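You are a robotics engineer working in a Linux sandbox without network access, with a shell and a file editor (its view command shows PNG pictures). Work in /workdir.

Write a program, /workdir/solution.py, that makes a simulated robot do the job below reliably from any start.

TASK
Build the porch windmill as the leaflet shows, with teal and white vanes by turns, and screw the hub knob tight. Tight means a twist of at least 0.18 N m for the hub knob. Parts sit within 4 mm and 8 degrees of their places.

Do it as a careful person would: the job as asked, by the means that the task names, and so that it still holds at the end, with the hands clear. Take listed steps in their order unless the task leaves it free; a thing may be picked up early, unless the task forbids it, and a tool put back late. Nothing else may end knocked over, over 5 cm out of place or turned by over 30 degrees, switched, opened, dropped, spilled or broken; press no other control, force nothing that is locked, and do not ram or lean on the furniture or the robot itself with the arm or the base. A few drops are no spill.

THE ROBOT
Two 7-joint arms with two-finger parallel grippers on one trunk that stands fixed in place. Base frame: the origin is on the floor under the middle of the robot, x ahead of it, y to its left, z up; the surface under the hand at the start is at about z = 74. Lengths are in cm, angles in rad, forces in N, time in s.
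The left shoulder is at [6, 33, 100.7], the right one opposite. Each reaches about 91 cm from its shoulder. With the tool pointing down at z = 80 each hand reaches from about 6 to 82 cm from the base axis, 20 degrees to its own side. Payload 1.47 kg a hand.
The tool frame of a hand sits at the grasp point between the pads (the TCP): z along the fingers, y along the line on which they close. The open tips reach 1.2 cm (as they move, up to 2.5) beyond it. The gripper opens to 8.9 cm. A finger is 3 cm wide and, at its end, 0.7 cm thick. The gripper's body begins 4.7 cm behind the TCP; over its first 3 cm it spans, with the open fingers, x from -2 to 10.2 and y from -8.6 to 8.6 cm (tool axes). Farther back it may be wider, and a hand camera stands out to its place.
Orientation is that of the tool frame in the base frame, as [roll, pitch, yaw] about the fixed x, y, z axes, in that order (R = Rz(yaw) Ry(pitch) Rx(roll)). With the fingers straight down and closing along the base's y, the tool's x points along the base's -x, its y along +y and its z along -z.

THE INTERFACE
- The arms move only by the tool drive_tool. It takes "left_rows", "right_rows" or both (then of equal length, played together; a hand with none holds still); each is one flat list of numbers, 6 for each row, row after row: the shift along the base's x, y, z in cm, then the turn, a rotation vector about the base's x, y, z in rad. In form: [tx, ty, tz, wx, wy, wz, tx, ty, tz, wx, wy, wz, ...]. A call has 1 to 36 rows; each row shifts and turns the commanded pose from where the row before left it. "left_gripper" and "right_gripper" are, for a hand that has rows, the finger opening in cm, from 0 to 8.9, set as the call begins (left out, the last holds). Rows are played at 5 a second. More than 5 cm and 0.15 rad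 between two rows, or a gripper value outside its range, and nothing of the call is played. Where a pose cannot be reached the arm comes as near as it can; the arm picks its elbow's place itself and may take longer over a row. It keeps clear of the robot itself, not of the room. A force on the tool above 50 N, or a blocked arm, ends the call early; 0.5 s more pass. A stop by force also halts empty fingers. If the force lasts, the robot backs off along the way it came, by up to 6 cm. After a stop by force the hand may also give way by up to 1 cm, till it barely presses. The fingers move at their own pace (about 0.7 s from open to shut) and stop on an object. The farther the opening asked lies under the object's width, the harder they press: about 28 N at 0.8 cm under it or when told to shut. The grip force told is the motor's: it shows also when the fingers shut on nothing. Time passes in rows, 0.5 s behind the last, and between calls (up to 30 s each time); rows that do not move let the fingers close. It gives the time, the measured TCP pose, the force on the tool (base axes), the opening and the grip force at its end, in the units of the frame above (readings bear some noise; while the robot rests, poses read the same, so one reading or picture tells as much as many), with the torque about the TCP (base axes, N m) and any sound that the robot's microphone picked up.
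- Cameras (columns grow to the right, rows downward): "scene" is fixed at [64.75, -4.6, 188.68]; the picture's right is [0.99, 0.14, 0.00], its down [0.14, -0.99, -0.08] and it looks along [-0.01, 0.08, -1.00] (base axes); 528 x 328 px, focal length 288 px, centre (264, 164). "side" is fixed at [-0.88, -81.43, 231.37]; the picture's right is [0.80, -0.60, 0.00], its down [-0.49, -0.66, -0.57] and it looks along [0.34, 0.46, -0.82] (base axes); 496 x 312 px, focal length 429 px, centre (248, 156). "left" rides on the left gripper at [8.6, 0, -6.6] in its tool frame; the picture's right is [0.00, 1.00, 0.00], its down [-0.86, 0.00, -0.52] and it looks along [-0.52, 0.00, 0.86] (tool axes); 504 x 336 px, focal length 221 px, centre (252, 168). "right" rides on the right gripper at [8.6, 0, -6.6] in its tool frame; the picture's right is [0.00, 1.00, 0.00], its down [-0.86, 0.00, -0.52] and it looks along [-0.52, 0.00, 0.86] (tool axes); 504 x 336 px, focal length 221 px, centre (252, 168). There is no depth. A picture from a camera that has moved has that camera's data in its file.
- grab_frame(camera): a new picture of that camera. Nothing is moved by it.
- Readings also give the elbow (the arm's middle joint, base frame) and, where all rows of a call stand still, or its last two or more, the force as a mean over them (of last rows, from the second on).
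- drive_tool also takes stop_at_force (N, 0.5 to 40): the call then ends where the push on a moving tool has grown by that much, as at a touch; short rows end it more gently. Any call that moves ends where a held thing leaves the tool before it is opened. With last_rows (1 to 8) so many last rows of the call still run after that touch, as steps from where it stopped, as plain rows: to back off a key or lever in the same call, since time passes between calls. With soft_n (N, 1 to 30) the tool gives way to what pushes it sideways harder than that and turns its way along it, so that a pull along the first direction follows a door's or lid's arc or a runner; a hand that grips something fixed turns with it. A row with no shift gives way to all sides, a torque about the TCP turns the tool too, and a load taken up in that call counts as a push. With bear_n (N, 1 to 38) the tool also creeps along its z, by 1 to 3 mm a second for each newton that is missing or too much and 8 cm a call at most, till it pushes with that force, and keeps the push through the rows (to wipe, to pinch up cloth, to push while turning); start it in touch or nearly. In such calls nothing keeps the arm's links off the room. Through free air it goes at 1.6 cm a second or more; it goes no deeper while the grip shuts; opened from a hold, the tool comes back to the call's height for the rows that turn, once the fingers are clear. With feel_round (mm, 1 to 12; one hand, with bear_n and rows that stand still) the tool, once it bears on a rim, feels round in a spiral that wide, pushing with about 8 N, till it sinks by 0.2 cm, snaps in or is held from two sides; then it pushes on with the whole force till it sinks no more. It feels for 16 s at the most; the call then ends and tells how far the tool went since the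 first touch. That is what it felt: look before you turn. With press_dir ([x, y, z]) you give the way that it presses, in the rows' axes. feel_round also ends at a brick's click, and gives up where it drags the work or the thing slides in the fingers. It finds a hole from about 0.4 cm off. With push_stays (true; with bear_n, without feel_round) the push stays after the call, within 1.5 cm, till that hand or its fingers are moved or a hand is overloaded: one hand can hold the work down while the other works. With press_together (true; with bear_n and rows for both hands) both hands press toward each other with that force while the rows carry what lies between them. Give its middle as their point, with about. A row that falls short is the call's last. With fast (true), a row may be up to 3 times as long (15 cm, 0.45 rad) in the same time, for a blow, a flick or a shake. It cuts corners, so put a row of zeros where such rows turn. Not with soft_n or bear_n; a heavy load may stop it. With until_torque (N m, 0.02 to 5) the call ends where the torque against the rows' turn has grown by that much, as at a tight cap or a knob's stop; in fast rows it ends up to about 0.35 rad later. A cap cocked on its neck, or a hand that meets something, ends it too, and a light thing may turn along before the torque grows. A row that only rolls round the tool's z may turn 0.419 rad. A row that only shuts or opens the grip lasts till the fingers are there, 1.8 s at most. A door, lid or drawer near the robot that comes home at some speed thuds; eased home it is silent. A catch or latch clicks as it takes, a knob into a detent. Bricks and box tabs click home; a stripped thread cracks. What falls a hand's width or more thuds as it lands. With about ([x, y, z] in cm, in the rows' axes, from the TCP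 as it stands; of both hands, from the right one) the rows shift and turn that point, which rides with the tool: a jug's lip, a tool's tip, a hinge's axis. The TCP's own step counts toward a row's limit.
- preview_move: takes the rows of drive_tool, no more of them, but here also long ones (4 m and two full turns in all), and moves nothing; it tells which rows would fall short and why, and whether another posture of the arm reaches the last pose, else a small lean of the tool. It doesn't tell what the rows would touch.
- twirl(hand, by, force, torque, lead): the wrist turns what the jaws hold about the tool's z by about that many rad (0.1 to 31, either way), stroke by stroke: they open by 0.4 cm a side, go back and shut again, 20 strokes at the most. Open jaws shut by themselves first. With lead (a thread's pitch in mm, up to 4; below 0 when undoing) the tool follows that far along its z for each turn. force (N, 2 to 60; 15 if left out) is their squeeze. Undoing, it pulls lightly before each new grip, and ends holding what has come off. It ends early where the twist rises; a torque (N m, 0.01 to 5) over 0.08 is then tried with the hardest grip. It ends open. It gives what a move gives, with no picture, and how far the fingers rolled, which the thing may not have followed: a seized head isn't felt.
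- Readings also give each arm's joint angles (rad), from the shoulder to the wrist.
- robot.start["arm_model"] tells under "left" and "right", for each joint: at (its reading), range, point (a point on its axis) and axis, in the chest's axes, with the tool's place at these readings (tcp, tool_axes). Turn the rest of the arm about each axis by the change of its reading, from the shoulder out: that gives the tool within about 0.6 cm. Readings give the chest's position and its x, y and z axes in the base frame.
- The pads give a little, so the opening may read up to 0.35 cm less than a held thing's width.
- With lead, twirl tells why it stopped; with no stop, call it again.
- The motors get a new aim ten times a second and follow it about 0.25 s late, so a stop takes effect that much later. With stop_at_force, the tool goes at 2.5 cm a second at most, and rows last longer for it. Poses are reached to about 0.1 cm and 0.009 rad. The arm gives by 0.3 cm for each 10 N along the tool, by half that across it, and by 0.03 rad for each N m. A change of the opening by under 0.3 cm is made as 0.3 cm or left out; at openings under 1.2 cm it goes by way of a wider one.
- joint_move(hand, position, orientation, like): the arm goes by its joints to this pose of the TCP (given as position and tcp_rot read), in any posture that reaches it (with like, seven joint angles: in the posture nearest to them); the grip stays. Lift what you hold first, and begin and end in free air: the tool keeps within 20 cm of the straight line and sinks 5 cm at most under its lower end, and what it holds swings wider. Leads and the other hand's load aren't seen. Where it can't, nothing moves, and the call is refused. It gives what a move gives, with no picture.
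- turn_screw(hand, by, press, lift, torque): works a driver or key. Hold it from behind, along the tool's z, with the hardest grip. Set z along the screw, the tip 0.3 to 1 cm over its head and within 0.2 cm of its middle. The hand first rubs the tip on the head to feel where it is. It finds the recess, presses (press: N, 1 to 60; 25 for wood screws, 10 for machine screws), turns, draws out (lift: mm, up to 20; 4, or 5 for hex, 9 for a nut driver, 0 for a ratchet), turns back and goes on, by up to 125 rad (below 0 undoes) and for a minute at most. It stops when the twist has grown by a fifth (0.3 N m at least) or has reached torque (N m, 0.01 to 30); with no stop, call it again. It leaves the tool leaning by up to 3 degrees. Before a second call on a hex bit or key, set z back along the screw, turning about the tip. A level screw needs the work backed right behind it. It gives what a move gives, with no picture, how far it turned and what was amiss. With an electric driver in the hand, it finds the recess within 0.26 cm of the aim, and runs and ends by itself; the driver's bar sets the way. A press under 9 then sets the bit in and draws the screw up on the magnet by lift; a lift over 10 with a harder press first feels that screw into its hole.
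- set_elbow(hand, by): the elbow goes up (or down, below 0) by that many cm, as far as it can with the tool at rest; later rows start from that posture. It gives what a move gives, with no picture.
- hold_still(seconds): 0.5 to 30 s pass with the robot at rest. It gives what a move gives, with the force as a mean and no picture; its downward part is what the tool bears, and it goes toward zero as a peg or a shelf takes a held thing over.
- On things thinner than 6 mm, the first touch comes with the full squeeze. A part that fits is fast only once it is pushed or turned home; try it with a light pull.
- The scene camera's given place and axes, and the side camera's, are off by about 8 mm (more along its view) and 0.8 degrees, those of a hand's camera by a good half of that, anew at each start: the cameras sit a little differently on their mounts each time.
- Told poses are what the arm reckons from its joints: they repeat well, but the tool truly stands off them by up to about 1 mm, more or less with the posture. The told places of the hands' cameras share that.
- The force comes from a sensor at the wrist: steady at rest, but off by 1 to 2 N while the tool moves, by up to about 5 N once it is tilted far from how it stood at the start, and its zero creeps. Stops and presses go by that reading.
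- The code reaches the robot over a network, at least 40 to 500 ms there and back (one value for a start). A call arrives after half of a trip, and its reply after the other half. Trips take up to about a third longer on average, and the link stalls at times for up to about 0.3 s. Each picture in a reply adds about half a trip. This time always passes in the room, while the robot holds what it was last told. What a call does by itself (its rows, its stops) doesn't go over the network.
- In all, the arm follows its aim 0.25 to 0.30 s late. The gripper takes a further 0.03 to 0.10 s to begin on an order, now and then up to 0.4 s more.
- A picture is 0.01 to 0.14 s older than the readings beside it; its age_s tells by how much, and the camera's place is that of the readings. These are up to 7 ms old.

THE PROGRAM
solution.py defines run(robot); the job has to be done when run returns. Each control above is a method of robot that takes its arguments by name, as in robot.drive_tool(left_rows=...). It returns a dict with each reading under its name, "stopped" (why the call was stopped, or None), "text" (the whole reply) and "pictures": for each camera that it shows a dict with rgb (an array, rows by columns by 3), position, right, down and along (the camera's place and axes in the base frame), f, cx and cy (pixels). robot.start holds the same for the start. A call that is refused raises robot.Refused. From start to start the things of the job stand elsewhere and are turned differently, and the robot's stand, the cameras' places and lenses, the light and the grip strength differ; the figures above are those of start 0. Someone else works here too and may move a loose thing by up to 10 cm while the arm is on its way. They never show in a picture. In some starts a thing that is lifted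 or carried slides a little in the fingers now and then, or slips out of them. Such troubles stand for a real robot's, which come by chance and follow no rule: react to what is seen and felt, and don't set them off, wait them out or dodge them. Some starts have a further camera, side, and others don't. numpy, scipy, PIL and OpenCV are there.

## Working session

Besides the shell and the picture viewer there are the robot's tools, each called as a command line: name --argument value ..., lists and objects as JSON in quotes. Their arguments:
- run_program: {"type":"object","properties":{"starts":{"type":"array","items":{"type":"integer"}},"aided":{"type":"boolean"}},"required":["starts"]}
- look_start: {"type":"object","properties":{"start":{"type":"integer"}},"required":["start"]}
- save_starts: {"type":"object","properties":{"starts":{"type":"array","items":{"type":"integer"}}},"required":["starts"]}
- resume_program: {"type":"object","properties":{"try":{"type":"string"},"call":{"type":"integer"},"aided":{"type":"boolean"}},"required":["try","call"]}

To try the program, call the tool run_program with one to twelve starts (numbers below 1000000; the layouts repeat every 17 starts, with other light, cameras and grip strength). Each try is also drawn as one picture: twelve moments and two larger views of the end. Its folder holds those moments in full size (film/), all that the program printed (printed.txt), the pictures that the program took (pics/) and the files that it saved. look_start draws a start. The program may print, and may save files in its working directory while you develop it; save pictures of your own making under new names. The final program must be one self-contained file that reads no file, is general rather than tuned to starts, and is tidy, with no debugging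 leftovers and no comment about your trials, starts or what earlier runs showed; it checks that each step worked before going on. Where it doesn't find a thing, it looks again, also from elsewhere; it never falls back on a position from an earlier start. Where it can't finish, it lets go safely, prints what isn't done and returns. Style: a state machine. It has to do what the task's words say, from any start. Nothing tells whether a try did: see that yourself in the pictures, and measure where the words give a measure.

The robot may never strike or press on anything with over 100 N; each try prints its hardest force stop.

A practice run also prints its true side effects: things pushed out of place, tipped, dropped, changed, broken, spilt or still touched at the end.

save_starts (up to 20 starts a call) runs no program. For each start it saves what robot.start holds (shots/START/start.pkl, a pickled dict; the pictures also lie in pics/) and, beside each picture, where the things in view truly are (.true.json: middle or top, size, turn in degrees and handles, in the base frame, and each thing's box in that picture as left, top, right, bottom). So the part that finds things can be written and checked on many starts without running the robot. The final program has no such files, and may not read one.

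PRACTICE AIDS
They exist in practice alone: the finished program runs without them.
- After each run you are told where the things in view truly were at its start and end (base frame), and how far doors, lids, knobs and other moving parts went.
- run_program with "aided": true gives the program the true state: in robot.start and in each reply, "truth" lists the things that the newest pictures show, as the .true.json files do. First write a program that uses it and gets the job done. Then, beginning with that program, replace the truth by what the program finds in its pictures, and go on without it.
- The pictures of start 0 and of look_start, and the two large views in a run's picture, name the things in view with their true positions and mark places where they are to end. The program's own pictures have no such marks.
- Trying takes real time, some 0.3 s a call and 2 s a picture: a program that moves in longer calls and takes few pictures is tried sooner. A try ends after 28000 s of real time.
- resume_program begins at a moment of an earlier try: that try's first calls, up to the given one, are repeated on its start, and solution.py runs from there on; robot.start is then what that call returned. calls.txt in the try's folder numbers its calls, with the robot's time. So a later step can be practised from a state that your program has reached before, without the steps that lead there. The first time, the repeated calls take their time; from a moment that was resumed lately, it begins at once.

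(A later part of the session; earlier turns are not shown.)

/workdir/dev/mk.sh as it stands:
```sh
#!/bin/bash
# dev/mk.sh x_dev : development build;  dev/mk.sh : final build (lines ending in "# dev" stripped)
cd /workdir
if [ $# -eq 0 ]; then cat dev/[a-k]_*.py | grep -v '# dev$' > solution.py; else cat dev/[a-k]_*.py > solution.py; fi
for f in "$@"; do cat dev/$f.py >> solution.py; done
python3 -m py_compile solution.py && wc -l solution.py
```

```bash
cd /workdir && cat dev/g_table.py dev/h_plan.py
```

```text
class Table:
    """What lies where: the board, the clutter beside it, the windmill so far and the loose parts."""

    def __init__(self, views, back):
        self.back, self.level = back, back[2, 3]
        self.fitted, self.loose = [], []
        green, seen = from_above(views, "green", self.level)
        board = cv2.morphologyEx((green > 0.5).astype(np.uint8), cv2.MORPH_OPEN, np.ones((9, 9)))
        self.ground = np.full(green.shape, self.level - BOARD_THICKNESS, np.float32)
        corners = cv2.boxPoints(cv2.minAreaRect(cv2.findNonZero(board)))
        paint(self.ground, [corners], self.level)
        self.middle = MAP_CORNER + CELL * corners.mean(0)
        self.update(views)

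        bare = (from_above(views, "wood", self.level - BOARD_THICKNESS)[0] > 0.5).astype(np.uint8)
        bare |= grown((self.heights() > self.level - 0.5).astype(np.uint8), 1.0)
        self.bare = cv2.morphologyEx(bare, cv2.MORPH_CLOSE, np.ones((7, 7)))
        to_bare, to_clutter = distances(self.bare == 0), distances(~seen | (self.bare > 0))
        self.clutter = self.ground + np.where(to_clutter < to_bare, np.minimum(2.5 * to_bare, 27), 0)

    @property
    def built(self):
        """The back and the parts on it, where they stand now."""
        return [Part(BACK, self.back)] + [Part(part.kind, self.back @ part.pose) for part in self.fitted]

    @property
    def screens(self):
        return [part.screen for part in self.built]

    @property
    def floors(self):
        """What a loose part may lie on."""
        return self.ground, self.heights([])

    @property
    def safe_height(self):
        return self.level + STUD_TOP + 8.0

    def heights(self, parts=None):
        heights = self.ground.copy()
        for part in self.built + (self.loose if parts is None else parts):
            part.emboss(heights)
        return heights

    def update(self, views):
        """Replace what is known of the loose parts wherever the pictures show the table plainly."""
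        def plain(kind, middle, least):
            ring = middle + raised(arc(min(kind.size, 5.0), count=12), 0)
            return any(np.mean(view.sample(view.weights, ring) > least) > 0.8 for view in views)

        found, floors = [], self.floors
        for kind in KINDS:
            for likeness, spot, yaw in kind.sightings(views, self.level):
                if plain(kind, spot, 0.002):
                    part = identify(kind, spot, yaw, views, floors)
                    found += [part] if likeness * part.match > 0.36 else []
        self.loose = [part for part in self.loose if not plain(part.kind, part.middle, 0.05)]
        for part in sorted(found, key=lambda part: -part.match):
            if not any(part.coincides(other) for other in self.loose + self.built):
                self.loose.append(part)

    def measure(self, view, screens=()):
        """Measure again where the windmill stands, looking further if it was moved; tells whether it is seen."""
        for expected in self.whereabouts(view):
            back, match = fit_assembly(expected, self.fitted, view, list(screens))
            note("back", tw(self.back, back), match)  # dev
            if match > 0.55:
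                self.back = back
                return True
        return False

    def whereabouts(self, view):
        """Where the back was last, and then wherever the picture hints at it or at a teal vane on it."""
        def standing(spot, yaw, period):
            return flat_pose([*spot[:2], self.level], yaw_of(self.back) + wrap(yaw - yaw_of(self.back), period))

        yield standing(self.back[:3, 3], yaw_of(self.back), EIGHTH)
        for _, spot, yaw in TEAL.sightings([view], self.level + WHEEL_TOP, 0.3) if self.fitted else ():
            yield standing(spot - (KEYHOLE_RADIUS + TEAL.middle[0]) * heading(yaw), yaw, 2 * EIGHTH)
        for _, spot, yaw in BACK.sightings([view], self.level, 0.1, 2):
            yield standing(spot, yaw, EIGHTH)

    def way_to_room(self, hands):
        """The shift that gives the windmill room for its vanes within a hand's reach; none if it has both."""
        taken = self.clutter - self.ground
        for part in self.loose:
            part.emboss(taken)
        room, hub = distances(taken < 1.5), self.back[:3, 3]

        def remoteness(spot):
            return min(np.linalg.norm((hand.kinematics.shoulder - spot)[:2]) for hand in hands)

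        crowded = map_at(room, hub) < SWEEP + 0.4 and len(self.fitted) < 8
        if (crowded or remoteness(hub) > 70.0) and len(self.fitted) < 10:
            least = min(map_at(room, hub) - 0.3, SWEEP if self.fitted else BACK.size)
            steps = np.arange(-12, 12.1, 0.5)
            ways = [np.array([x, y, 0]) for x in steps for y in steps]
            for way in sorted(ways, key=lambda way: np.linalg.norm((hub + way)[:2] - self.middle)):
                rooms = map_at(room, hub + np.linspace(0, 1, 12)[:, None] * way)
                if rooms[-1] > SWEEP + 1.0 and rooms.min() > least and remoteness(hub + way) < 69.0:
                    return way
        return 0 * X

    def way_out(self, part):
        """The shortest level shift that brings a part out from under whatever overhangs it."""
        tops = grown(np.where(self.heights() > self.level + 0.1, self.heights(), 0), 0.3)
        points = carry(part.pose, part.kind.shape.edges[::4, 0])
        shifts = [0 * X] + [length * heading(k * EIGHTH / 2) for length in np.arange(0.5, 6, 0.5) for k in range(16)]
        covered = [np.sum(map_at(tops, points + shift) > points[:, 2] + 0.3) for shift in shifts]
        return shifts[np.argmin(covered)]

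    def seats(self, kind):
        """The poses on the back in which a part of this kind would be in its place."""
        if kind in VANES:
            keyholes = [flat_pose(KEYHOLE_RADIUS * heading(k * EIGHTH) + WHEEL_TOP * Z, k * EIGHTH)
                        for k in range(VANES.index(kind), 8, 2)]
            return [seat for seat in keyholes if not any(np.allclose(seat, part.pose) for part in self.fitted)]
        return [flat_pose(SEAT_HEIGHTS[kind] * Z, yaw) for yaw in np.arange(0, 6.28, kind.period or EIGHTH / 2)]


def distances(mask):
    """For each cell of a mask, how far off the nearest cell outside it lies."""
    return CELL * cv2.distanceTransform(mask.astype(np.uint8), cv2.DIST_L2, 5)


class Relief:
    """The tops of everything near a place, against which poses of the gripper are tried."""

    def __init__(self, table, heights, centre):
        steps = np.arange(-15, 15.01, CELL)
        grid = np.stack(np.meshgrid(centre[0] + steps, centre[1] + steps), -1).reshape(-1, 2)
        stud = table.back[:3, 3] + raised(arc(0.6, count=8), STUD_TOP)
        on_stud = np.linalg.norm((centre - table.back[:3, 3])[:2]) < 0.8
        self.hard = np.r_[np.c_[grid, map_at(heights, grid)], stud[:0] if on_stud else stud]
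        clutter = np.c_[grid, map_at(table.clutter, grid)]
        self.soft = clutter[clutter[:, 2] > table.level][::3]

    @staticmethod
    def headroom(points, tool, opening, width):
        """How much farther along its z the gripper could go, while it shuts from the opening to the width."""
        x, y, z = carry(inverse(tool), points).T
        tip, side, y = finger_length(width), opening / 2, np.abs(y)
        front = [(-1.7, 1.7, side + 0.8, tip), (-0.9, 0.9, side + 1.5, tip - 1.0), (-2.0, 2.0, side + 2.4, tip - 4.5),
                 (-2.2, 2.2, side + 4.3, -4.6), (-2.2, 10.4, 4.5, -4.6), (-5.0, 5.0, 6.5, -7.7)]
        return min(z[(x > near) & (x < far) & (y < half)].min(initial=99.0) - end for near, far, half, end in front)

    def room(self, tool, opening, width):
        """The headroom over hard things, and how deep the gripper might get into the clutter."""
        return self.headroom(self.hard, tool, opening, width), max(0.0, -self.headroom(self.soft, tool, opening, width))


# ---------------------------------------------------------------- planning

Grasp = collections.namedtuple("Grasp", "cost tool width")
Pick = collections.namedtuple("Pick", "cost hand tool width opening")
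APPROACH = 6.0
WOUND_BACK = -2.2


def pinch(grip_frame, width, lean, tips):
    """The tool closing along a frame's y, with the middle of its finger tips at a place in that frame."""
    axes = tool_axes(0.0, lean)
    return grip_frame @ frame(axes, np.array(tips) - finger_length(width) * axes[:, 2])


def vane_grasps(pose):
    """By the shank and high on it, so that the root can enter the hub; less rolled than a rolled vane if need be."""
    roll = math.atan2(pose[2, 1], pose[2, 2])
    roll = wrap(roll, math.pi)
    upright = pose if pose[2, 2] > 0 else pose @ frame(turn(math.pi * X), 1.66 * Z)
    for back in (0.0, 0.33, 0.66, 1.0) if abs(roll) > 0.1 else (0.0,):
        width = 1.27 * math.cos(back * roll) + 1.2 * abs(math.sin(back * roll))
        for lean in np.radians([0, 5, -5, 10, -10, 20, -20, 30, -30]):
            x = 2.55 + 1.3 * min(math.tan(lean), 0.0)
            high = 0.8 + max(math.sin(lean), 0.0) if abs(lean) < 0.2 and not back else 0.8
            for deeper, z in enumerate({False: [high], True: [0.45, 0.7]}[back > 0]):
                z = max(z, 0.2 + FINGER_HALF * abs(math.sin(lean)))
                for side, spin in enumerate((math.pi, 0.0)):
                    grip_frame = upright @ frame(turn(-back * roll * X) @ turn(spin * Z), [x, 0, 0.83])
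                    tool = pinch(grip_frame, width, lean * math.cos(spin), (0, 0, z - 0.83))
                    yield Grasp(6 * abs(lean) + 1.5 * side + 8 * abs(back * roll) + deeper, tool, width)


def rim_grasps(pose, spins, width, low, middle=(0, 0, 0), leans=(0, 7, 14, 21, 28), cost=0.0):
    """Across a flat part, with the lowest corners of the fingers at a height; leaning, close to those corners."""
    for spin in spins:
        for lean in np.radians(sorted({sign * lean for lean in leans for sign in (1, -1)})):
            overlap = np.clip(0.35 / max(abs(math.tan(lean)), 1e-3), 0.75, FINGER_HALF)
            tips = np.sign(lean) * (FINGER_HALF * math.cos(lean) - overlap), 0, low + FINGER_HALF * abs(math.sin(lean))
            grip_frame = pose @ flat_pose((0, 0, 0), spin[0]) @ flat_pose(middle, spin[1])
            yield Grasp(cost + 6 * abs(lean), pinch(grip_frame, width, lean, tips), width)


def knob_grasps(pose):
    """By the head, closing level and square to its axis, and as nearly along that axis as may be."""
    axis = pose[:3, 2] if tilt_of(pose) > 0.2 else Z
    if abs(axis[2]) > 0.95:
        yaws = np.arange(24) * math.pi / 12
    else:
        yaws = math.atan2(axis[1], axis[0]) + np.array([0, math.pi])
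    for yaw in yaws:
        for lean in np.radians([0, 10, -10, 20, -20, 30, -30, 38, -38]):
            for shallow, beyond in enumerate((0.7, 0.45, 0.22)):
                tips = beyond * tool_axes(0.0, lean)[:, 2]
                tool = pinch(flat_pose(carry(pose, KNOB.middle), yaw), 2.64, lean, tips)
                yield Grasp(4 * math.acos(np.clip(-tool[:3, 2] @ axis, -1, 1)) + shallow, tool, 2.64)


def grasps(part):
    if part.kind in VANES:
        return vane_grasps(part.pose)
    if part.kind is KNOB:
        return knob_grasps(part.pose)
    if part.kind is STAR:
        spins = [(k * STAR.period, flip) for k in range(5) for flip in (math.pi / 2, -math.pi / 2)]
        across = [(spin, flip + math.pi / 2) for spin, flip in spins]
        return [*rim_grasps(part.pose, spins, 5.12, 0.2, (0.37, 0, 0), (0, 6)),
                *rim_grasps(part.pose, across, 5.57, 0.2, (0.9, 0, 0), cost=1.5)]
    spins = [(k * math.pi / 12, 0.0) for k in range(24)]
    if part.kind is DISC:
        return rim_grasps(part.pose, spins, 5.8, 0.2)
    return rim_grasps(part.pose, spins, 3.6, 1.42) if tilt_of(part.pose) < 1 else []


def finger_tips(hold, width):
    """Points along the ends of the fingers, in the frame of the part that they hold."""
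    tips = [[x, side * (width / 2 + 0.35), finger_length(width)] for x in np.linspace(-1.6, 1.6, 9) for side in (1, -1)]
    return carry(inverse(hold), tips)


def entry_depth(hold):
    """How deep a vane held this way enters its keyhole before the fingers meet the hub."""
    tips = finger_tips(hold, 1.27)
    return min(1.1, tips[tips[:, 0] < HUB_RADIUS - KEYHOLE_RADIUS + 0.15, 2].min(initial=9.0) - 0.12)


def can_fit(kind, hold, width):
    """Whether a part that is held this way can be put in its place."""
    grasp, tips = inverse(hold), finger_tips(hold, width)
    lean = math.acos(np.clip(-grasp[2, 2], -1, 1))
    if kind in VANES:
        return lean < 0.3 and abs(grasp[2, 1]) < 0.1 and entry_depth(hold) > 0.4 and 1.2 < tips[:, 0].mean() < 3.2
    if kind is KNOB:
        return lean < 0.09 and np.linalg.norm(hold[:2, 3]) < 0.25 and tips[:, 2].min() > 0.25
    return lean < 0.6 and tips[:, 2].min() > (0.03 if kind is STAR else -0.7)


def hovering(kind, seat):
    """A pose straight above the seat and clear of the stud."""
    return shifted(seat, (STUD_TOP + (1.0 if kind in VANES else 0.8) - seat[2, 3]) * Z)


def nudge(count):
    """Ever wider small shifts, with slight tilts that bring the arm's joints onto other steps."""
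    return frame(turn(0.003 * min(count, 1) * heading(1.7 * count)), 0.04 * math.sqrt(count) * heading(2.4 * count))


def choose_seat(table, hand, kind, hold, width):
    """The seat that the hand reaches best with a part held this way, or None."""
    if not can_fit(kind, hold, width):
        return None
    options = []
    for seat in table.seats(kind):
        hover, tool = (table.back @ pose @ inverse(hold) for pose in (hovering(kind, seat), seat))
        if min(hand.kinematics.spare_reach(hover), hand.kinematics.spare_reach(tool)) > 0.5:
            options.append((hand.kinematics.rough_roll(hover), seat, hover, tool))
    wanted = WOUND_BACK if kind is KNOB else hand.roll / 2
    for roll, seat, hover, tool in sorted(options, key=lambda option: abs(option[0] - wanted)):
        if hand.reaches(hover, tool):
            return seat
    return None


def backed_off(tool, by=APPROACH):
    return shifted(tool, -by * tool[:3, 2])


def alike(tool, other, within):
    return np.abs(twist_between(tool, other) * [1, 1, 1, 8, 8, 8]).max() < within


def choose_pick(table, hands, part, avoid=(), near=None):
    """The best way to pick a part up, near a pose if one is given; a detour by way of a free spot costs more."""
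    relief = Relief(table, table.heights([other for other in table.loose if other is not part]), part.middle)
    options = []
    for grasp in grasps(part):
        if grasp.tool[2, 2] > -0.65 or near is not None and not alike(grasp.tool, near, 2.5):
            continue
        for narrow, slack in enumerate((1.6, 0.7)):
            headroom, brush = relief.room(grasp.tool, grasp.width + slack, grasp.width)
            if headroom > -0.25:
                cost = grasp.cost + narrow + 0.7 * brush + 40 * max(0.0, 0.05 - headroom)
                cost += 4 * sum(alike(grasp.tool, failed, 0.8) for failed in avoid)
                options += [(cost + 8 * detour, detour, grasp, grasp.width + slack) for detour in (False, True)]
    hands = sorted(hands, key=lambda hand: np.linalg.norm(hand.kinematics.shoulder - part.middle))
    for cost, detour, grasp, opening in sorted(options, key=lambda option: option[0]):
        poses = grasp.tool, backed_off(grasp.tool), shifted(grasp.tool, 3 * Z)
        for hand in hands:
            if all(hand.kinematics.spare_reach(pose) > 0.5 for pose in poses):
                hold = inverse(grasp.tool) @ part.pose
                if (detour or choose_seat(table, hand, part.kind, hold, grasp.width) is not None) and hand.reaches(*poses):
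                    return Pick(cost, hand, grasp.tool, grasp.width, opening)
    return None


def choose_drag(table, hands, way):
    """A hand and a pose in which it can hold the stud all along a way."""
    for lean in (0.0, 0.25, 0.5):
        for hand in sorted(hands, key=lambda hand: np.linalg.norm(hand.kinematics.shoulder - table.back[:3, 3])):
            away = table.back[:3, 3] - hand.kinematics.shoulder
            place = flat_pose(table.back[:3, 3] + (STUD_TOP - 1.4) * Z, math.atan2(away[1], away[0]) + math.pi)
            tool = pinch(place, 0.8, -lean, (0, 0, 0))
            if hand.reaches(tool, backed_off(tool), backed_off(shifted(tool, way))):
                return hand, tool
    raise Setback("no hand reaches the windmill")


def righting(kind, hold, width):
    """How to hold the tool so that the part stands as nearly upright as it can, with little way to fall."""
    up = tool_axes(0.0) @ hold[:3, 2]
    axis = unit(np.cross(up, Z)) if up[2] > -0.95 else Y
    for most in (0.8, 0.65, 0.5, 0.3, 0.0):
        tool = frame(turn(axis * min(math.acos(np.clip(up[2], -1, 1)), most)) @ tool_axes(0.0))
        floor = carry(tool @ hold, kind.shape.corners)[:, 2].min()
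        steps = np.arange(-14, 14, CELL)
        plane = raised(np.stack(np.meshgrid(steps, steps), -1).reshape(-1, 2), floor)
        fall = max(0.0, 0.05 - Relief.headroom(plane, tool, width + 1.0, width)) * -tool[2, 2]
        if fall < 0.6:
            break
    middle = carry(tool @ hold, kind.middle)
    return shifted(tool, [-middle[0], -middle[1], fall - floor])


def choose_stage(table, hands, hand, kind, hold, width):
    """Where the tool sets its part down: on a free, flat spot from which the part can be taken to a seat."""
    heights, stance = table.heights(), righting(kind, hold, width)
    levels = table.level, table.level - BOARD_THICKNESS
    free = np.max([distances((np.abs(heights - level) < 0.01) & (table.bare > 0)) for level in levels], 0)
    free[distances(table.ground < table.level - 0.1) > 14] = 0
    for centre in (table.back[:2, 3], table.middle):
        paint(free, [cells_of(arc(SWEEP + 0.5, centre=centre))], 0)
    spots = MAP_CORNER + 6 * CELL * np.argwhere(free[::6, ::6].T > 3.5)
    remoteness = np.max([np.linalg.norm(spots - each.kinematics.shoulder[:2], axis=1) for each in hands], 0)
    outline = carry(stance @ hold, kind.shape.edges[::8, 0])
    usable = []
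    for spot in spots[np.argsort(np.maximum(remoteness, 58) - 1.5 * np.minimum(map_at(free, spots), kind.size + 3))]:
        relief = None
        for yaw in np.arange(12) * math.pi / 6:
            place = flat_pose([*spot, map_at(table.ground, spot)], yaw)
            tool = place @ stance
            if map_at(free, carry(place, outline)).min() < 1.2 or hand.kinematics.spare_reach(shifted(tool, 5 * Z)) < 0.5:
                continue
            relief = relief or Relief(table, heights, place[:3, 3])
            headroom, brush = relief.room(tool, width + 1.0, width)
            if headroom > -0.1 and brush == 0 and hand.reaches(tool, shifted(tool, 5 * Z)):
                usable.append(tool)
                again = choose_pick(table, hands, Part(kind, tool @ hold))
                if again and again.cost < 6 or tilt_of(tool @ hold) > 0.4:
                    return tool
                if len(usable) == 16:
                    return usable[0]
    return usable[0] if usable else None
```

```bash
cd /workdir && cat dev/i_job.py dev/x_dev.py
```

```text
# ---------------------------------------------------------------- the job

STEPS = [TEAL] * 4 + [WHITE] * 4 + [HOOP, DISC, STAR, KNOB]
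BOARD_LEVEL = 75.0
SURVEY_SPOTS = {"left": [(66, 46), (58, 27), (66, 8)], "right": [(66, -48), (58, -28), (66, -8)]}
SEARCH_SPOTS = [(x, y) for x in (52, 70, 38) for y in (0, -22, 22, -44, 44, -64, 62)]
STEADY, SLIPPED = (0.3, 0.15, 0.06, 0.006, 0.006, 0.04), (0.8, 0.2, 0.5, 0.12, 0.25, 0.15)
PITCH, TIGHT, WELL_TIGHT = 0.125, 0.21, 0.26
MOST_TRIES, MOST_MISSES = 12, 8


class Builder:
    """The state machine. Each state is a method that gives the next state, or None at the end."""

    def __init__(self, robot):
        self.rig = Rig(robot)
        self.hands = [Hand(self.rig, "left"), Hand(self.rig, "right")]
        self.hand = self.table = self.part = self.pick = self.view = self.hold = self.seat = None
        self.failed_picks, self.searches = [], []
        self.tries = self.misses = 0
        self.turned, self.twist, self.free_push = 0.0, 0.0, 0.0

    def run(self):
        state = self.survey
        while state:
            note("==", state.__name__, self.rig.readings["time_s"])  # dev
            try:
                state = state()
            except Setback as setback:
                print(f"setback: {setback}")
                note("SETBACK", setback)  # dev
                self.tries += 1
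                state = self.recover if self.tries <= MOST_TRIES + 3 else None

    # Helpers of the states.

    @property
    def kind(self):
        return STEPS[len(self.table.fitted)]

    @property
    def height(self):
        return self.table.safe_height if self.table else BOARD_LEVEL + 17

    def go(self, hand, goal, grip=None):
        """Bring one hand to a pose, the other one being out of its way."""
        for other in self.hands:
            if other is not hand:
                other.park(self.height)
        self.hand = hand
        hand.travel(goal, self.height, grip)

    def look_down(self, spot, distance, hands=None, yaws=(0.0, 0.7, -0.7, 1.4, -1.4)):
        """A picture from straight above a spot, or from as near to that as a hand gets."""
        spot = np.array([spot[0], spot[1], BOARD_LEVEL + distance])
        hands = sorted(hands or self.hands, key=lambda hand: np.linalg.norm(hand.kinematics.shoulder - spot))
        for short in (0, 4, 8, 14):
            for hand in hands:
                for yaw in yaws:
                    axes = tool_axes(math.pi + yaw, -0.54)
                    eye = spot + short * unit((hand.kinematics.shoulder - spot) * [1, 1, 0])
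                    pose = frame(axes, np.minimum(eye, [82, np.inf, np.inf]) - axes @ MOUNT[:3, 3])
                    if hand.reaches(pose):
                        self.go(hand, pose, WIDE_OPEN)
                        return hand.look()
        raise Setback("no hand can look at that spot")

    def in_hand(self):
        return self.hold is not None and abs(self.hand.opening - self.pick.width) < 0.25 * self.pick.width + 0.2

    def measure_hold(self, view, screens=()):
        """See how the part sits in the fingers; tells whether it is seen there at all."""
        pose, tips = view.tool @ self.hold, view.tool @ frame(None, 2 * Z)
        steady = self.kind.fit(Guess(pose, STEADY, tips), [view], screens, 7)
        fits = [(self.kind.match(steady, [view], screens) + 0.05, steady)]
        for swivel in (0.0, 0.2, -0.2, 0.5, -0.5) if self.kind is not KNOB else ():
            if max(match for match, _ in fits) < 0.8 or not swivel:
                start = twisted(tips, [0, 0, 0, 0, swivel, 0]) @ inverse(tips) @ pose
                slipped = self.kind.fit(Guess(start, SLIPPED, tips), [view], screens, 14)
                fits.append((self.kind.match(slipped, [view], screens) - 0.1 * abs(swivel), slipped))
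        match, seen = max(fits, key=lambda fit: fit[0])
        note("hold", tw(pose, seen), np.array([fit[0] for fit in fits]), self.hand.opening); draw(view, self.kind, seen)  # dev
        if match > 0.35:
            self.hold = inverse(view.tool) @ seen
        return match > 0.35

    def let_go(self, slack):
        self.hand.grip(self.hand.opening + slack)
        self.hold = None

    # Finding.

    def survey(self):
        """Look over the whole table, and learn from the back and the fingers how the cameras sit."""
        views = []
        for hand in self.hands:
            own = [self.look_down(spot, 33, [hand], (0.0,)) for spot in SURVEY_SPOTS[hand.name]]
            find_fingers(own)
            views += own
        for _, spot, yaw in BACK.sightings(views, BOARD_LEVEL, 0.2, 1):
            back = calibrate(views, BACK.shape, flat_pose([*spot[:2], BOARD_LEVEL], wrap(yaw, EIGHTH)))
            close = [self.look_down(back[:3, 3], 25, [hand], (-1.5 * hand.side, -0.8 * hand.side)) for hand in self.hands[::-1]]
            back = calibrate(views + close, BACK.shape, back)
            note("cal", back[:3, 3], [tw(np.eye(4), h.camera.correction) for h in self.hands], [round(agreement(BACK.shape, back, [v]), 2) for v in close])  # dev
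            if all(agreement(BACK.shape, back, [view]) > 0.7 for view in close):
                self.table = Table(views, flat_pose(back[:3, 3], wrap(yaw_of(back), EIGHTH)))
                note("parts", [(p.kind.name, np.round(p.middle, 1).tolist(), round(math.degrees(tilt_of(p.pose)))) for p in self.table.loose]); keep(self.table)  # dev
                return self.select
        raise Setback("the windmill's back was not found")

    def select(self):
        """Choose the next part in the leaflet's order: of several alike, the one that is easiest to take."""
        if len(self.table.fitted) == len(STEPS):
            return self.check
        if self.tries >= MOST_TRIES:
            return self.finish
        if self.table.way_to_room(self.hands).any() and self.tries < 6:
            return self.shift
        parts = [part for part in self.table.loose if part.kind is self.kind]
        picks = [choose_pick(self.table, self.hands, part, self.failed_picks) for part in parts]
        if not parts:
            return self.search
        costs = [(pick.cost if pick else 99) + (0.5 * np.linalg.norm(part.middle - self.part.middle) if self.part else 0)
                 for part, pick in zip(parts, picks)]
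        self.part = parts[np.argmin(costs)]
        return self.inspect

    def shift(self):
        """Slide the windmill by its stud to where its vanes have room and the hands reach it."""
        self.tries += 1
        table, before = self.table, self.table.back
        way = table.way_to_room(self.hands)
        hand, tool = choose_drag(table, self.hands, way)
        self.go(hand, backed_off(tool), WIDE_OPEN)
        if table.measure(hand.look()) and alike(before, table.back, 0.5) and not hand.glide(tool, 0.5, grip=4.0, stop_at_force=5):
            hand.grip(0.0)
            hand.glide(shifted(tool, way), 0.5, stop_at_force=10)
            table.back = shifted(table.back, (hand.pose - tool)[:3, 3] * [1, 1, 0])
            hand.grip(4.0)
        hand.glide(backed_off(hand.aim), 2.0, 2, WIDE_OPEN)
        note("shifted", way, table.back[:3, 3])  # dev
        table.measure(hand.look())
        return self.select

    def search(self):
        """Look from further places for a part that is not where it was last seen, the nearest first."""
        if not self.searches:
            last = self.hand.aim[:2, 3]
            self.searches = [last] + sorted(SEARCH_SPOTS, key=lambda spot: np.linalg.norm(spot - last))
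            self.tries += 3
        while self.searches and not any(part.kind is self.kind for part in self.table.loose):
            self.table.update([self.look_down(self.searches.pop(0), 30)])
        return self.select

    def inspect(self):
        """Look down on the chosen part and its neighbours as they lie now, and plan the grasp."""
        last = self.part.middle
        self.table.loose.remove(self.part)
        self.view = self.look_down(last - 2 * X, 24)
        self.table.update([self.view])
        near = [part for part in self.table.loose if part.kind is self.kind and np.linalg.norm(part.middle - last) < 14]
        if not near:
            note("not there", last)  # dev
            self.tries += 1
            return self.select
        self.part = min(near, key=lambda part: np.linalg.norm(part.middle - last))
        note(self.kind.name, self.part.middle, "moved", self.part.middle - last, "match", self.part.match, "tilt", math.degrees(tilt_of(self.part.pose))); draw(self.view, self.kind, self.part.pose)  # dev
        return self.approach

    # Taking.

    def approach(self):
        """Stand the hand off the part and measure it from there, till plan and picture agree."""
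        views, part = [self.view], self.part
        for _ in range(3):
            pick = choose_pick(self.table, self.hands, part, self.failed_picks)
            if pick is None:
                break
            self.go(pick.hand, backed_off(pick.tool), min(WIDE_OPEN, pick.opening + 3))
            views.append(pick.hand.look())
            planned = part.pose
            part.pose, part.match = refine(part, views, self.table.floors)
            change = twist_between(planned, part.pose)
            note("pick", pick.hand.name, "cost %.1f" % pick.cost, "open %.1f" % pick.opening, tw(planned @ frame(tool_axes(0)), pick.tool), "change", tw(planned, part.pose), part.match); draw(views[-1], self.kind, part.pose)  # dev
            if part.kind.match(part.pose, views[-1:]) < 0.4:
                break
            self.pick = choose_pick(self.table, [pick.hand], part, self.failed_picks, pick.tool)
            if self.pick and self.pick.cost < pick.cost + 2:
                return self.grasp
        self.tries += 1
        return self.select

    def grasp(self):
        """Go down round the part, see that it is still there, shut the fingers and lift it."""
        hand, pick, part = self.hand, self.pick, self.part
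        hand.glide(backed_off(pick.tool, 4.0), grip=pick.opening)
        stopped = hand.glide(pick.tool, 0.5, 2, stop_at_force=5)
        view = hand.look()
        there = part.kind.match(part.kind.fit(Guess(part.pose, (0.15, 0.15, 0.1, 0.02, 0.02, 0.02)), [view], reach=4), [view])
        note("down", stopped, hand.pose[:3, 3] - pick.tool[:3, 3], hand.push, there); draw(view, self.kind, part.pose)  # dev
        if np.linalg.norm(hand.pose[:3, 3] - pick.tool[:3, 3]) < 0.35 and there > 0.3:
            hand.grip(0.0)
            self.hold = inverse(view.tool) @ part.pose
            if self.in_hand():
                self.table.loose.remove(part)
                slide = self.table.way_out(part)
                if slide.any():
                    note("slide", slide)  # dev
                    hand.glide(shifted(hand.aim, slide + 0.1 * Z), 0.5, stop_at_force=8)
                hand.rise(3.0, step=1.0)
                return self.weigh_up
            note("bad width", hand.opening)  # dev
            self.let_go(pick.opening - hand.opening)
        hand.glide(backed_off(pick.tool), 2.0)
        self.failed_picks.append(pick.tool)
        self.tries += 1
        return self.select

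    def weigh_up(self):
        """See how the lifted part is held, and whether it can go straight to a seat."""
        self.misses = 0
        self.hand.rise(0.0, rest=1)
        seen = self.in_hand() and self.measure_hold(self.hand.look())
        if not self.in_hand():
            return self.recover
        self.seat = choose_seat(self.table, self.hand, self.kind, self.hold, self.pick.width) if seen else None
        return self.stage if self.seat is None else self.hover

    def stage(self):
        """Set the part down on a free spot, to be taken again with a better hold or by the other hand."""
        self.tries += 1
        hand, kind = self.hand, self.kind
        tool = choose_stage(self.table, self.hands, hand, kind, self.hold, self.pick.width)
        if tool is None:
            tool = self.pick.tool
        self.go(hand, shifted(tool, 4 * Z))
        before = self.hold
        if self.in_hand() and self.measure_hold(hand.look()) and np.abs(twist_between(before, self.hold)[3:]).max() > 0.15:
            return self.stage if self.tries < MOST_TRIES else self.finish
        if not self.in_hand():
            return self.recover
        lowest = [carry(tool @ hold, kind.shape.corners)[:, 2].min() for hold in (before, self.hold)]
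        stopped = hand.glide(shifted(tool, (lowest[0] - lowest[1]) * Z), 0.4, stop_at_force=4)
        self.table.loose.append(Part(kind, hand.pose @ self.hold))
        note("staged", self.table.loose[-1].middle, math.degrees(tilt_of(self.table.loose[-1].pose)), stopped, hand.push)  # dev
        self.let_go(1.0)
        hand.rise(4.0, step=1.5)
        return self.select

    # Fitting.

    def hover(self):
        """Hold the part over its seat, and measure both in one picture."""
        hand, table = self.hand, self.table
        goal = table.back @ hovering(self.kind, self.seat) @ inverse(self.hold)
        if self.misses:
            hand.glide(shifted(hand.aim, (goal[2, 3] - hand.aim[2, 3]) * Z), 1.5, 2)
        else:
            self.go(hand, goal)
        if not self.in_hand():
            return self.recover
        view = hand.look()
        if not self.measure_hold(view, table.screens) or self.misses >= MOST_MISSES:
            return self.stage
        before = table.back
        if not table.measure(view, [(self.kind.shape, view.tool @ self.hold)]) or not alike(before, table.back, 1.5):
            return self.stage
        goal = table.back @ self.seat @ inverse(self.hold)
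        if not can_fit(self.kind, self.hold, self.pick.width) or hand.kinematics.spare_reach(goal) < 0.3:
            return self.stage
        return self.lower

    def lower(self):
        """Bring the part straight down into its keyhole or onto the stud; where it meets a rim, go up again."""
        hand, kind = self.hand, self.kind
        goal = self.table.back @ self.seat @ nudge(self.misses) @ inverse(self.hold)
        rim = HUB_TOP - WHEEL_TOP if kind in VANES else STUD_TOP - self.seat[2, 3]
        end = rim - entry_depth(self.hold) if kind in VANES else 0.05 if kind is not KNOB else -0.35
        hand.glide(shifted(goal, (hand.aim[2, 3] - goal[2, 3]) * Z))
        self.free_push = hand.push
        stopped = hand.glide(shifted(goal, (rim + 0.5) * Z), 0.5, stop_at_force=5)
        stopped = stopped or hand.glide(shifted(goal, end * Z), 0.15 if kind in (*VANES, KNOB) else 0.25, 1, stop_at_force=5)
        above = hand.pose[2, 3] - goal[2, 3]
        note("lowered", "above %.2f end %.2f" % (above, end), hand.reading("ft_force"), (stopped or "")[:70], "off", tw(self.table.back @ self.seat, hand.look().tool @ self.hold), self.misses, kind.name, hand.name)  # dev
        if not self.in_hand():
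            return self.verify
        if kind is KNOB:
            if abs(above) < 0.3 and (stopped or hand.push > self.free_push + 1.5):
                return self.engage
        elif above < end + (0.2 if kind in VANES else 0.35):
            return self.verify
        elif kind not in VANES and above < rim + 0.2:
            return self.ease
        self.misses += 1
        return self.hover

    def ease(self):
        """Where the part catches on the stud, lift it a little and set it down anew till it sinks."""
        hand, seat = self.hand, self.table.back @ self.seat
        home = (seat @ inverse(self.hold))[2, 3]
        caught = hand.pose[2, 3] - home
        for count in range(1, 15):
            tool = seat @ nudge(count) @ inverse(self.hold)
            lifted = shifted(hand.aim, (home + caught + 0.3 - hand.aim[2, 3]) * Z)
            hand.follow([lifted] + [shifted(tool, (caught + by) * Z) for by in (0.3, 0.3, 0.1, -0.15, -0.4)])
            note("ease", count, hand.pose[2, 3] - home - caught, hand.reading("ft_force"))  # dev
            if hand.pose[2, 3] < home + caught - 0.25:
                hand.glide(shifted(tool, 0.05 * Z), 0.25, 1, stop_at_force=5)
                caught = hand.pose[2, 3] - home
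            if caught < 0.4 or not self.in_hand():
                return self.verify
        self.misses += 2
        return self.hover

    def verify(self):
        """Let go, and see from above that the part lies in its place."""
        hand, kind, table = self.hand, self.kind, self.table
        if self.hold is not None:
            hand.grip(self.pick.width + (0.6 if kind in VANES else 1.2))
            hand.rise(0.0, rest=2)
            self.hold = None
        hand.rise(2.5, step=1.0)
        hand.glide(hand.above(hand.aim, table.level + STUD_TOP + 5.5), 3.0, 3, 6.0 if kind in VANES else WIDE_OPEN)
        view = hand.look()
        table.measure(view, [(kind.shape, table.back @ self.seat)])
        seat = table.back @ self.seat
        pose, match = locate_near(kind, seat, view, table.screens)
        miss = twist_between(seat, pose)
        note("seated", tw(seat, pose), match, truth(hand, kind)); draw(view, kind, pose)  # dev
        self.part = Part(kind, pose, match)
        if match > 0.45 and in_place(kind, miss):
            table.fitted.append(Part(kind, self.seat))
            self.part, self.tries, self.failed_picks, self.searches = None, 0, [], []
            return self.select
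        self.tries += 1
        if kind in VANES and match > 0.45 and np.linalg.norm(miss[:2]) < 0.5 and miss[2] < 1.6 and self.tries % 3:
            return self.press
        table.loose.append(self.part)
        return self.select

    def press(self):
        """Push a vane that hangs in its keyhole home with the tips of the shut fingers."""
        tips = (0.6, 0, HUB_TOP - WHEEL_TOP - 0.3)
        for lean in (0.0, 0.12, 0.24):
            tool = pinch(self.table.back @ self.seat @ flat_pose(tips, math.pi), 0.0, -lean, (0, 0, 0))
            if self.hand.reaches(tool, shifted(tool, 7 * Z)):
                self.go(self.hand, shifted(tool, 7 * Z), 0.0)
                self.hand.glide(tool, 0.3, stop_at_force=8)
                break
        return self.verify

    # Screwing the knob on.

    def stroke(self, press, **options):
        """Turn the knob clockwise as far as the wrist safely goes, bearing down so that the back stays put."""
        hand = self.hand
        angle, before = -WOUND_BACK - hand.roll, hand.roll
        if angle < 0.1:
            return None
        hand.rise(-press, step=0.3)
        stopped = hand.revolve(self.table.back[:3, 3], -angle, 0.2, PITCH * angle / (2 * math.pi), **options)
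        self.turned += hand.roll - before
        note("stroke", "%.2f turns" % (self.turned / 6.283), hand.reading("ft_force"), hand.twist, hand.pose[2, 3], (stopped or "")[:70])  # dev
        if not stopped:
            hand.rise(press, step=0.5)
        return stopped

    def regrip(self, roll):
        """Let go of the knob, wind the wrist back to this roll, and take the knob again on its axis."""
        hand, centre = self.hand, self.table.back[:3, 3]
        hand.grip(self.pick.width + 1.3)
        note("drift", hand.aim[:3, 3] - hand.pose[:3, 3], hand.reading("ft_force"))  # dev
        hand.aim = shifted(hand.aim, (hand.pose[2, 3] - hand.aim[2, 3]) * Z)
        sunk = min(PITCH * self.turned / (2 * math.pi), 0.62)
        height = centre[2] + SEAT_HEIGHTS[KNOB] - sunk + 0.7 + finger_length(self.pick.width)
        hand.glide(frame(tool_axes(yaw_of(hand.aim) + math.pi), [*centre[:2], height]))
        if abs(hand.roll - roll) > 0.05:
            hand.revolve(centre, hand.roll - roll, 0.4)
        hand.grip(0.0)
        return self.in_hand()

    def engage(self):
        """Give the knob its first turn, and try with a light pull that the thread has taken."""
        hand = self.hand
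        hand.glide(shifted(hand.aim, (hand.pose[2, 3] - hand.aim[2, 3]) * Z))
        self.turned = 0.0
        self.stroke(0.4, until_torque=0.15)
        hand.glide(shifted(hand.aim, (hand.pose[2, 3] - hand.aim[2, 3] + 0.35) * Z), 0.12, 3)
        pull = self.free_push - hand.push
        note("pull", pull, truth(hand, KNOB))  # dev
        if pull > 1.0:
            hand.rise(-0.35, step=0.2)
            return self.run_down
        hand.rise(1.5, step=0.5)
        hand.revolve(self.table.back[:3, 3], hand.roll - WOUND_BACK, 0.4)
        self.misses += 1
        return self.hover

    def run_down(self):
        """Turn the knob down stroke by stroke till it meets the star."""
        while self.turned < 16 * math.pi:
            if not self.regrip(WOUND_BACK):
                return self.recover
            if self.stroke(0.7, until_torque=0.13):
                return self.tighten
        return self.check

    def tighten(self):
        """Go on in small steps, reading the twist at rest, till it is well over what the job asks."""
        hand = self.hand
        for press in (0.7, 1.0, 0.45):
            if not self.regrip(min(hand.roll, 0.0)):
                return self.recover
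            hand.rise(-press, step=0.3)
            zero = np.mean([hand.rise(0.0) or hand.twist for _ in range(4)])
            twists, floor = [0.0, 0.0], hand.pose[2, 3] - 0.45
            while len(twists) < 16 and np.mean(twists[-3:]) < WELL_TIGHT and hand.pose[2, 3] > floor:
                hand.revolve(self.table.back[:3, 3], -0.05, 0.05)
                twists.append(hand.twist - zero)
            peak = np.convolve(twists, np.ones(3) / 3).max()
            note("tighten", "zero %.3f" % zero, np.array(twists), hand.push, "peak %.3f" % peak, truth(hand, KNOB), truth(hand, BACK), truth(hand, STAR))  # dev
            self.twist = max(self.twist, peak)
            hand.glide(shifted(hand.aim, (hand.pose[2, 3] - hand.aim[2, 3]) * Z), 0.3, grip=self.pick.width + 1.3)
            if peak < 0.1:
                self.turned += 0.7
                return self.run_down
            if self.twist > WELL_TIGHT - 0.02:
                break
        return self.check

    # Ending, and going on after trouble.

    def check(self):
        """Take the hand off the knob and see that the knob is down on the star."""
        self.let_go(0.0)
        self.hand.rise(5.0, step=1.5, grip=WIDE_OPEN)
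        self.table.fitted.append(Part(KNOB, flat_pose((SEAT_HEIGHTS[STAR] + 0.9) * Z, 0.0)))
        return self.finish

    def recover(self):
        """Get the hand clear; a part that it still holds is set down, one that it lost is looked for."""
        if self.table is None:
            return self.survey if self.tries < 4 else self.finish
        self.hand.aim = self.hand.pose
        self.hand.rise(3.0, step=1.0)
        if self.in_hand():
            return self.stage
        note("LOST" if self.hold is not None else "recover", self.hand.pose[:3, 3])  # dev
        self.hold, self.searches = None, []
        self.tries += 1
        self.table.update([self.look_down(self.hand.aim[:2, 3], 30)])
        return self.select

    def finish(self):
        """Put both hands out of the way and tell what is not done."""
        for hand in sorted(self.hands, key=lambda hand: hand is not self.hand):
            hand.park(self.height)
        missing = [kind.name for kind in STEPS[len(self.table.fitted) if self.table else 0:]]
        if missing:
            print("not fitted:", ", ".join(missing))
        if self.twist < TIGHT:
            print("the hub knob is not known to be tight")
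        if not missing and self.twist >= TIGHT:
            print(f"the windmill is built; the knob took {self.twist:.2f} N m")
        return None


def run(robot):
    Builder(robot).run()


import pickle, os, time, traceback
np.set_printoptions(precision=2, suppress=True, linewidth=250)
DEV = dict(out=None, n=0, log=[], spy=None)
TRUE_NAMES = {'teal vane': 'windmill vane', 'white vane': 'windmill vane', 'hoop': 'spoked hoop', 'disc': 'hub disc', 'star': 'barn star', 'knob': 'hub knob', 'back': 'windmill back'}
def note(*a):
    a = [round(float(x), 2) if isinstance(x, (float, np.floating)) else x for x in a]
    if DEV['out'] is None: DEV['out'] = open('out.txt', 'w')
    print(*a, file=DEV['out']); DEV['out'].flush()
def tw(a, b):
    t = twist_between(a, b); return np.r_[t[:3], np.degrees(t[3:])]
def keep(table):
    DEV['table'] = dict(ground=table.ground.astype(np.float16), clutter=table.clutter.astype(np.float16), bare=table.bare, heights=table.heights().astype(np.float16))
def draw(view, kind, pose):
    e = DEV['log'][view.index]; e.setdefault('fits', []).append((kind.name, pose)); e['correction'] = view.camera.correction; e['gains'] = view.camera.gains
    note('   #%d' % view.index)
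def truth(hand, kind):
    if not DEV['spy'].start.get('truth'): return ''
    T = [t for t in hand.rig.robot.r.grab_frame(camera=hand.name).get('truth') or [] if t['name'] == TRUE_NAMES[kind.name]]
    if not T: return ''
    t = min(T, key=lambda t: np.linalg.norm(np.array(t['centre']) - hand.pose[:3, 3]))
    return 'TRUE', t['centre'], t['yaw'], t['tilt']
_look = Hand.look
def look(self):
    v = _look(self); v.index = len(DEV['log']) - 1; return v
Hand.look = look
class Spy:
    def __init__(s, robot):
        s.r = robot; s.start = robot.start; s.Refused = robot.Refused; s.last = robot.start; s.calls = 0
    def __getattr__(s, control):
        def f(**a):
            rep = getattr(s.r, control)(**a)
            if control == 'grab_frame':
                DEV['log'].append(dict(name=str(len(DEV['log'])), cam=a['camera'], pic=rep['pictures'][a['camera']], truth=rep.get('truth'), read={k: v for k, v in s.last.items() if k not in ('pictures', 'text', 'truth', 'arm_model')}))
            else:
                s.last = rep
                extra = [l for l in rep['text'].split('\n') if not any(k in l for k in ('left_', 'right_', 'chest', 'time_s', 'joints allow', 'changed by as much', 'torque grew', 'stops so far'))]
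                if extra: note('   !!', rep['time_s'], control, extra)
            return rep
        return f
_run = run
def run(robot):
    DEV['spy'] = Spy(robot); t0 = time.process_time()
    try: _run(DEV['spy'])
    except Exception: note(traceback.format_exc()); raise
    finally:
        note('cpu', time.process_time() - t0)
        pickle.dump(DEV['log'], open('log.pkl', 'wb')); pickle.dump(DEV.get('table'), open('table.pkl', 'wb'))
```

```bash
cd /workdir && dev/mk.sh x_dev && nproc && free -g && df -h /workdir | tail -1 && du -sh runs
```

```text
1809 solution.py
2
               total        used        free      shared  buff/cache   available
Mem:               3           0           3           0           0           3
Swap:              0           0           0
/dev/vda        252G  2.3G   79G   3% /
828M	runs
```

run_program --starts '[3,7,11,4]' --aided true

```text
start 3: the program ran to its end; ended at 638 s after 458 calls; force stops 0; side effects: none; picture: runs/018_start3/film.png
truly, at the start (base frame, cm): windmill back middle [62.4, -1.4, 78.7], turned -88.0 degrees; windmill vane middle [53.8, 18.3, 76.3], turned 2.0 degrees; windmill vane middle [69.8, 18.8, 76.3], turned 2.0 degrees; windmill vane middle [53.5, 28.0, 76.3], turned 2.0 degrees; windmill vane middle [69.5, 28.5, 76.3], turned 2.0 degrees; windmill vane middle [53.2, 37.7, 76.3], turned 2.0 degrees; windmill vane middle [70.6, 41.1, 76.3], turned -85.0 degrees; windmill vane middle [47.9, -27.3, 76.3], turned 157.0 degrees; windmill vane middle [44.9, -41.4, 76.1], turned 42.0 degrees; spoked hoop middle [69.3, -26.2, 76.1], turned -88.0 degrees; hub disc middle [76.4, -40.5, 75.4], turned -88.0 degrees; barn star middle [67.1, -43.6, 75.3], turned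 -110.0 degrees; hub knob middle [67.7, -52.3, 75.1], turned -106.0 degrees; yellow t-shirt middle [56.7, -62.9, 77.4], its own corners (two of the hem, then the upper outer ends) [[66.4, -59.7, 74.3], [57.1, -59.4, 74.1], [49.8, -55.7, 74.4], [60.1, -72.5, 74.1]], the middle of its top edge [47.2, -67.0, 75.1], 23% lying open; project board middle [62.4, -1.4, 74.4], turned -88.0 degrees
truly, at the end (base frame, cm): windmill back middle [62.4, -1.5, 78.7], turned -88.0 degrees; windmill vane middle [62.1, 6.5, 77.1], turned 92.0 degrees; windmill vane middle [67.9, 4.4, 77.1], turned 48.0 degrees; windmill vane middle [68.3, -7.0, 77.1], turned -43.0 degrees; windmill vane middle [54.3, -1.8, 77.1], turned -178.0 degrees; windmill vane middle [70.5, -1.3, 77.1], turned 1.0 degrees; windmill vane middle [62.7, -9.6, 77.1], turned -87.0 degrees; windmill vane middle [56.4, 3.9, 77.1], turned 138.0 degrees; windmill vane middle [57.0, -7.6, 77.1], turned -131.0 degrees; spoked hoop middle [62.4, -1.6, 78.7], turned -178.0 degrees; hub disc middle [62.4, -1.5, 80.4], turned 49.0 degrees; barn star middle [62.6, -1.6, 81.3], turned -88.0 degrees; hub knob middle [62.4, -1.5, 82.9], turned -169.0 degrees; yellow t-shirt middle [56.7, -62.9, 77.4], its own corners (two of the hem, then the upper outer ends) [[66.4, -59.7, 74.3], [57.1, -59.4, 74.1], [49.8, -55.7, 74.4], [60.1, -72.5, 74.1]], the middle of its top edge [47.2, -67.0, 75.1], 23% lying open
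the windmill is built; the knob took 0.27 N m

start 7: the program ran to its end; ended at 838 s after 505 calls; force stops 0; side effects: none; picture: runs/018_start7/film.png
truly, at the start (base frame, cm): windmill back middle [62.7, -7.0, 78.7], turned -89.0 degrees; windmill vane middle [54.3, 12.8, 76.3], turned 1.0 degrees; windmill vane middle [70.3, 13.2, 76.3], turned 1.0 degrees; windmill vane middle [54.0, 22.5, 76.3], turned 1.0 degrees; windmill vane middle [70.0, 22.9, 76.3], turned 1.0 degrees; windmill vane middle [53.8, 32.2, 76.3], turned 1.0 degrees; windmill vane middle [72.3, 36.0, 76.3], turned 133.0 degrees; windmill vane middle [51.0, -32.1, 76.3], turned -16.0 degrees; windmill vane middle [45.4, -46.4, 76.1], turned 140.0 degrees; spoked hoop middle [69.5, -31.9, 76.1], turned -89.0 degrees; hub disc middle [78.3, -47.7, 75.4], turned -138.0 degrees; barn star middle [66.8, -51.0, 75.4], turned -56.0 degrees; hub knob middle [60.2, -58.2, 75.3], turned -90.0 degrees; project board middle [62.7, -7.0, 74.4], turned -89.0 degrees
truly, at the end (base frame, cm): windmill back middle [62.7, -7.1, 78.7], turned -93.0 degrees; windmill vane middle [54.5, -6.7, 77.1], turned 178.0 degrees; windmill vane middle [57.2, -1.1, 77.1], turned 133.0 degrees; windmill vane middle [56.6, -12.6, 77.1], turned -137.0 degrees; windmill vane middle [70.8, -7.5, 77.1], turned -3.0 degrees; windmill vane middle [63.0, 1.0, 77.1], turned 88.0 degrees; windmill vane middle [62.3, -15.2, 77.1], turned -92.0 degrees; windmill vane middle [68.5, -1.5, 77.1], turned 45.0 degrees; windmill vane middle [68.0, -13.2, 77.1], turned -50.0 degrees; spoked hoop middle [62.6, -7.1, 78.7], turned 42.0 degrees; hub disc middle [62.7, -7.1, 80.4], turned -28.0 degrees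; barn star middle [62.7, -6.9, 81.3], turned -21.0 degrees; hub knob middle [62.7, -7.1, 82.9], turned 10.0 degrees; yellow t-shirt middle [56.7, -67.9, 77.4], its own corners (two of the hem, then the upper outer ends) [[66.4, -64.2, 74.3], [57.2, -64.4, 74.1], [49.8, -60.7, 74.4], [60.1, -77.4, 74.1]], the middle of its top edge [47.2, -72.0, 75.1], 23% lying open
the windmill is built; the knob took 0.28 N m

start 11: the program ran to its end; ended at 687 s after 479 calls; force stops 0; side effects: none; picture: runs/018_start11/film.png
truly, at the start (base frame, cm): windmill back middle [62.1, 2.8, 78.7], turned -88.0 degrees; windmill vane middle [53.4, 22.5, 76.3], turned 2.0 degrees; windmill vane middle [70.7, 22.2, 76.3], turned 167.0 degrees; windmill vane middle [53.1, 32.2, 76.3], turned 2.0 degrees; windmill vane middle [69.0, 32.8, 76.3], turned 2.0 degrees; windmill vane middle [52.7, 41.9, 76.3], turned 2.0 degrees; windmill vane middle [77.3, 46.5, 76.3], turned -51.0 degrees; windmill vane middle [43.8, -23.9, 76.0], turned -172.0 degrees; windmill vane middle [51.4, -34.1, 76.3], turned -88.0 degrees; spoked hoop middle [69.2, -22.0, 76.1], turned -88.0 degrees; hub disc middle [77.8, -39.7, 75.4], turned -4.0 degrees; barn star middle [65.8, -41.3, 75.3], turned -64.0 degrees; hub knob middle [59.5, -35.8, 76.0], turned -88.0 degrees; project board middle [62.1, 2.8, 74.4], turned -88.0 degrees
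truly, at the end (base frame, cm): windmill back middle [62.1, 2.7, 78.7], turned -88.0 degrees; windmill vane middle [62.4, -5.3, 77.1], turned -87.0 degrees; windmill vane middle [56.1, 8.2, 77.1], turned 137.0 degrees; windmill vane middle [67.6, 8.7, 77.1], turned 47.0 degrees; windmill vane middle [61.7, 10.8, 77.1], turned 93.0 degrees; windmill vane middle [70.1, 3.0, 77.1], turned 2.0 degrees; windmill vane middle [54.0, 2.4, 77.1], turned -178.0 degrees; windmill vane middle [68.0, -2.7, 77.1], turned -43.0 degrees; windmill vane middle [56.6, -3.2, 77.1], turned -133.0 degrees; spoked hoop middle [62.1, 2.8, 78.7], turned -178.0 degrees; hub disc middle [62.1, 2.8, 80.4], turned 129.0 degrees; barn star middle [62.2, 3.1, 81.3], turned -17.0 degrees; hub knob middle [62.1, 2.7, 82.9], turned -136.0 degrees; yellow t-shirt middle [56.7, -57.9, 77.4], its own corners (two of the hem, then the upper outer ends) [[66.4, -54.7, 74.3], [57.1, -54.4, 74.1], [49.8, -50.7, 74.4], [60.1, -67.4, 74.1]], the middle of its top edge [47.2, -62.0, 75.1], 23% lying open
setback: the left hand did not get to its goal: stopped (left hand): the held thing left the tool; the commanded pose is now the measured one
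the windmill is built; the knob took 0.29 N m

start 4: the program ran to its end; ended at 168 s after 124 calls; force stops 0; side effects: none; picture: runs/018_start4/film.png
truly, at the start (base frame, cm): windmill back middle [68.0, -8.0, 78.7], turned -90.0 degrees; windmill vane middle [60.0, 12.0, 76.3], turned 0.0 degrees; windmill vane middle [76.0, 12.0, 76.3], turned 0.0 degrees; windmill vane middle [60.0, 21.7, 76.3], turned 0.0 degrees; windmill vane middle [82.6, 21.8, 76.3], turned -164.0 degrees; windmill vane middle [60.0, 31.4, 76.3], turned 0.0 degrees; windmill vane middle [76.0, 31.4, 76.3], turned 0.0 degrees; windmill vane middle [56.0, -29.5, 76.3], turned -90.0 degrees; windmill vane middle [56.0, -44.5, 76.3], turned -90.0 degrees; spoked hoop middle [74.2, -33.0, 76.1], turned -90.0 degrees; hub disc middle [81.2, -50.5, 75.4], turned 56.0 degrees; barn star middle [71.1, -52.3, 75.3], turned -89.0 degrees; hub knob middle [64.0, -51.6, 76.0], turned -64.0 degrees; project board middle [68.0, -8.0, 74.4], turned -90.0 degrees
truly, at the end (base frame, cm): windmill back middle [68.0, -8.0, 78.7], turned -90.0 degrees; windmill vane middle [60.0, 12.0, 76.3], turned 0.0 degrees; windmill vane middle [76.0, 12.0, 76.3], turned 0.0 degrees; windmill vane middle [60.0, 21.7, 76.3], turned 0.0 degrees; windmill vane middle [82.6, 21.8, 76.3], turned -164.0 degrees; windmill vane middle [60.0, 31.4, 76.3], turned 0.0 degrees; windmill vane middle [76.0, 31.4, 76.3], turned 0.0 degrees; windmill vane middle [56.0, -29.5, 76.3], turned -90.0 degrees; windmill vane middle [56.0, -44.5, 76.3], turned -90.0 degrees; spoked hoop middle [74.2, -33.0, 76.1], turned -90.0 degrees; hub disc middle [81.2, -50.5, 75.4], turned 56.0 degrees; barn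 star middle [71.1, -52.3, 75.3], turned -89.0 degrees; hub knob middle [64.0, -51.6, 76.0], turned -64.0 degrees; yellow t-shirt middle [61.7, -67.9, 77.4], its own corners (two of the hem, then the upper outer ends) [[71.4, -64.7, 74.3], [62.2, -64.4, 74.1], [54.8, -60.7, 74.4], [65.1, -77.4, 74.1]], the middle of its top edge [52.2, -72.0, 75.1], 23% lying open
setback: the windmill's back was not found
setback: the windmill's back was not found
setback: the windmill's back was not found
setback: the windmill's back was not found
not fitted: teal vane, teal vane, teal vane, teal vane, white vane, white vane, white vane, white vane, hoop, disc, star, knob
the hub knob is not known to be tight
```

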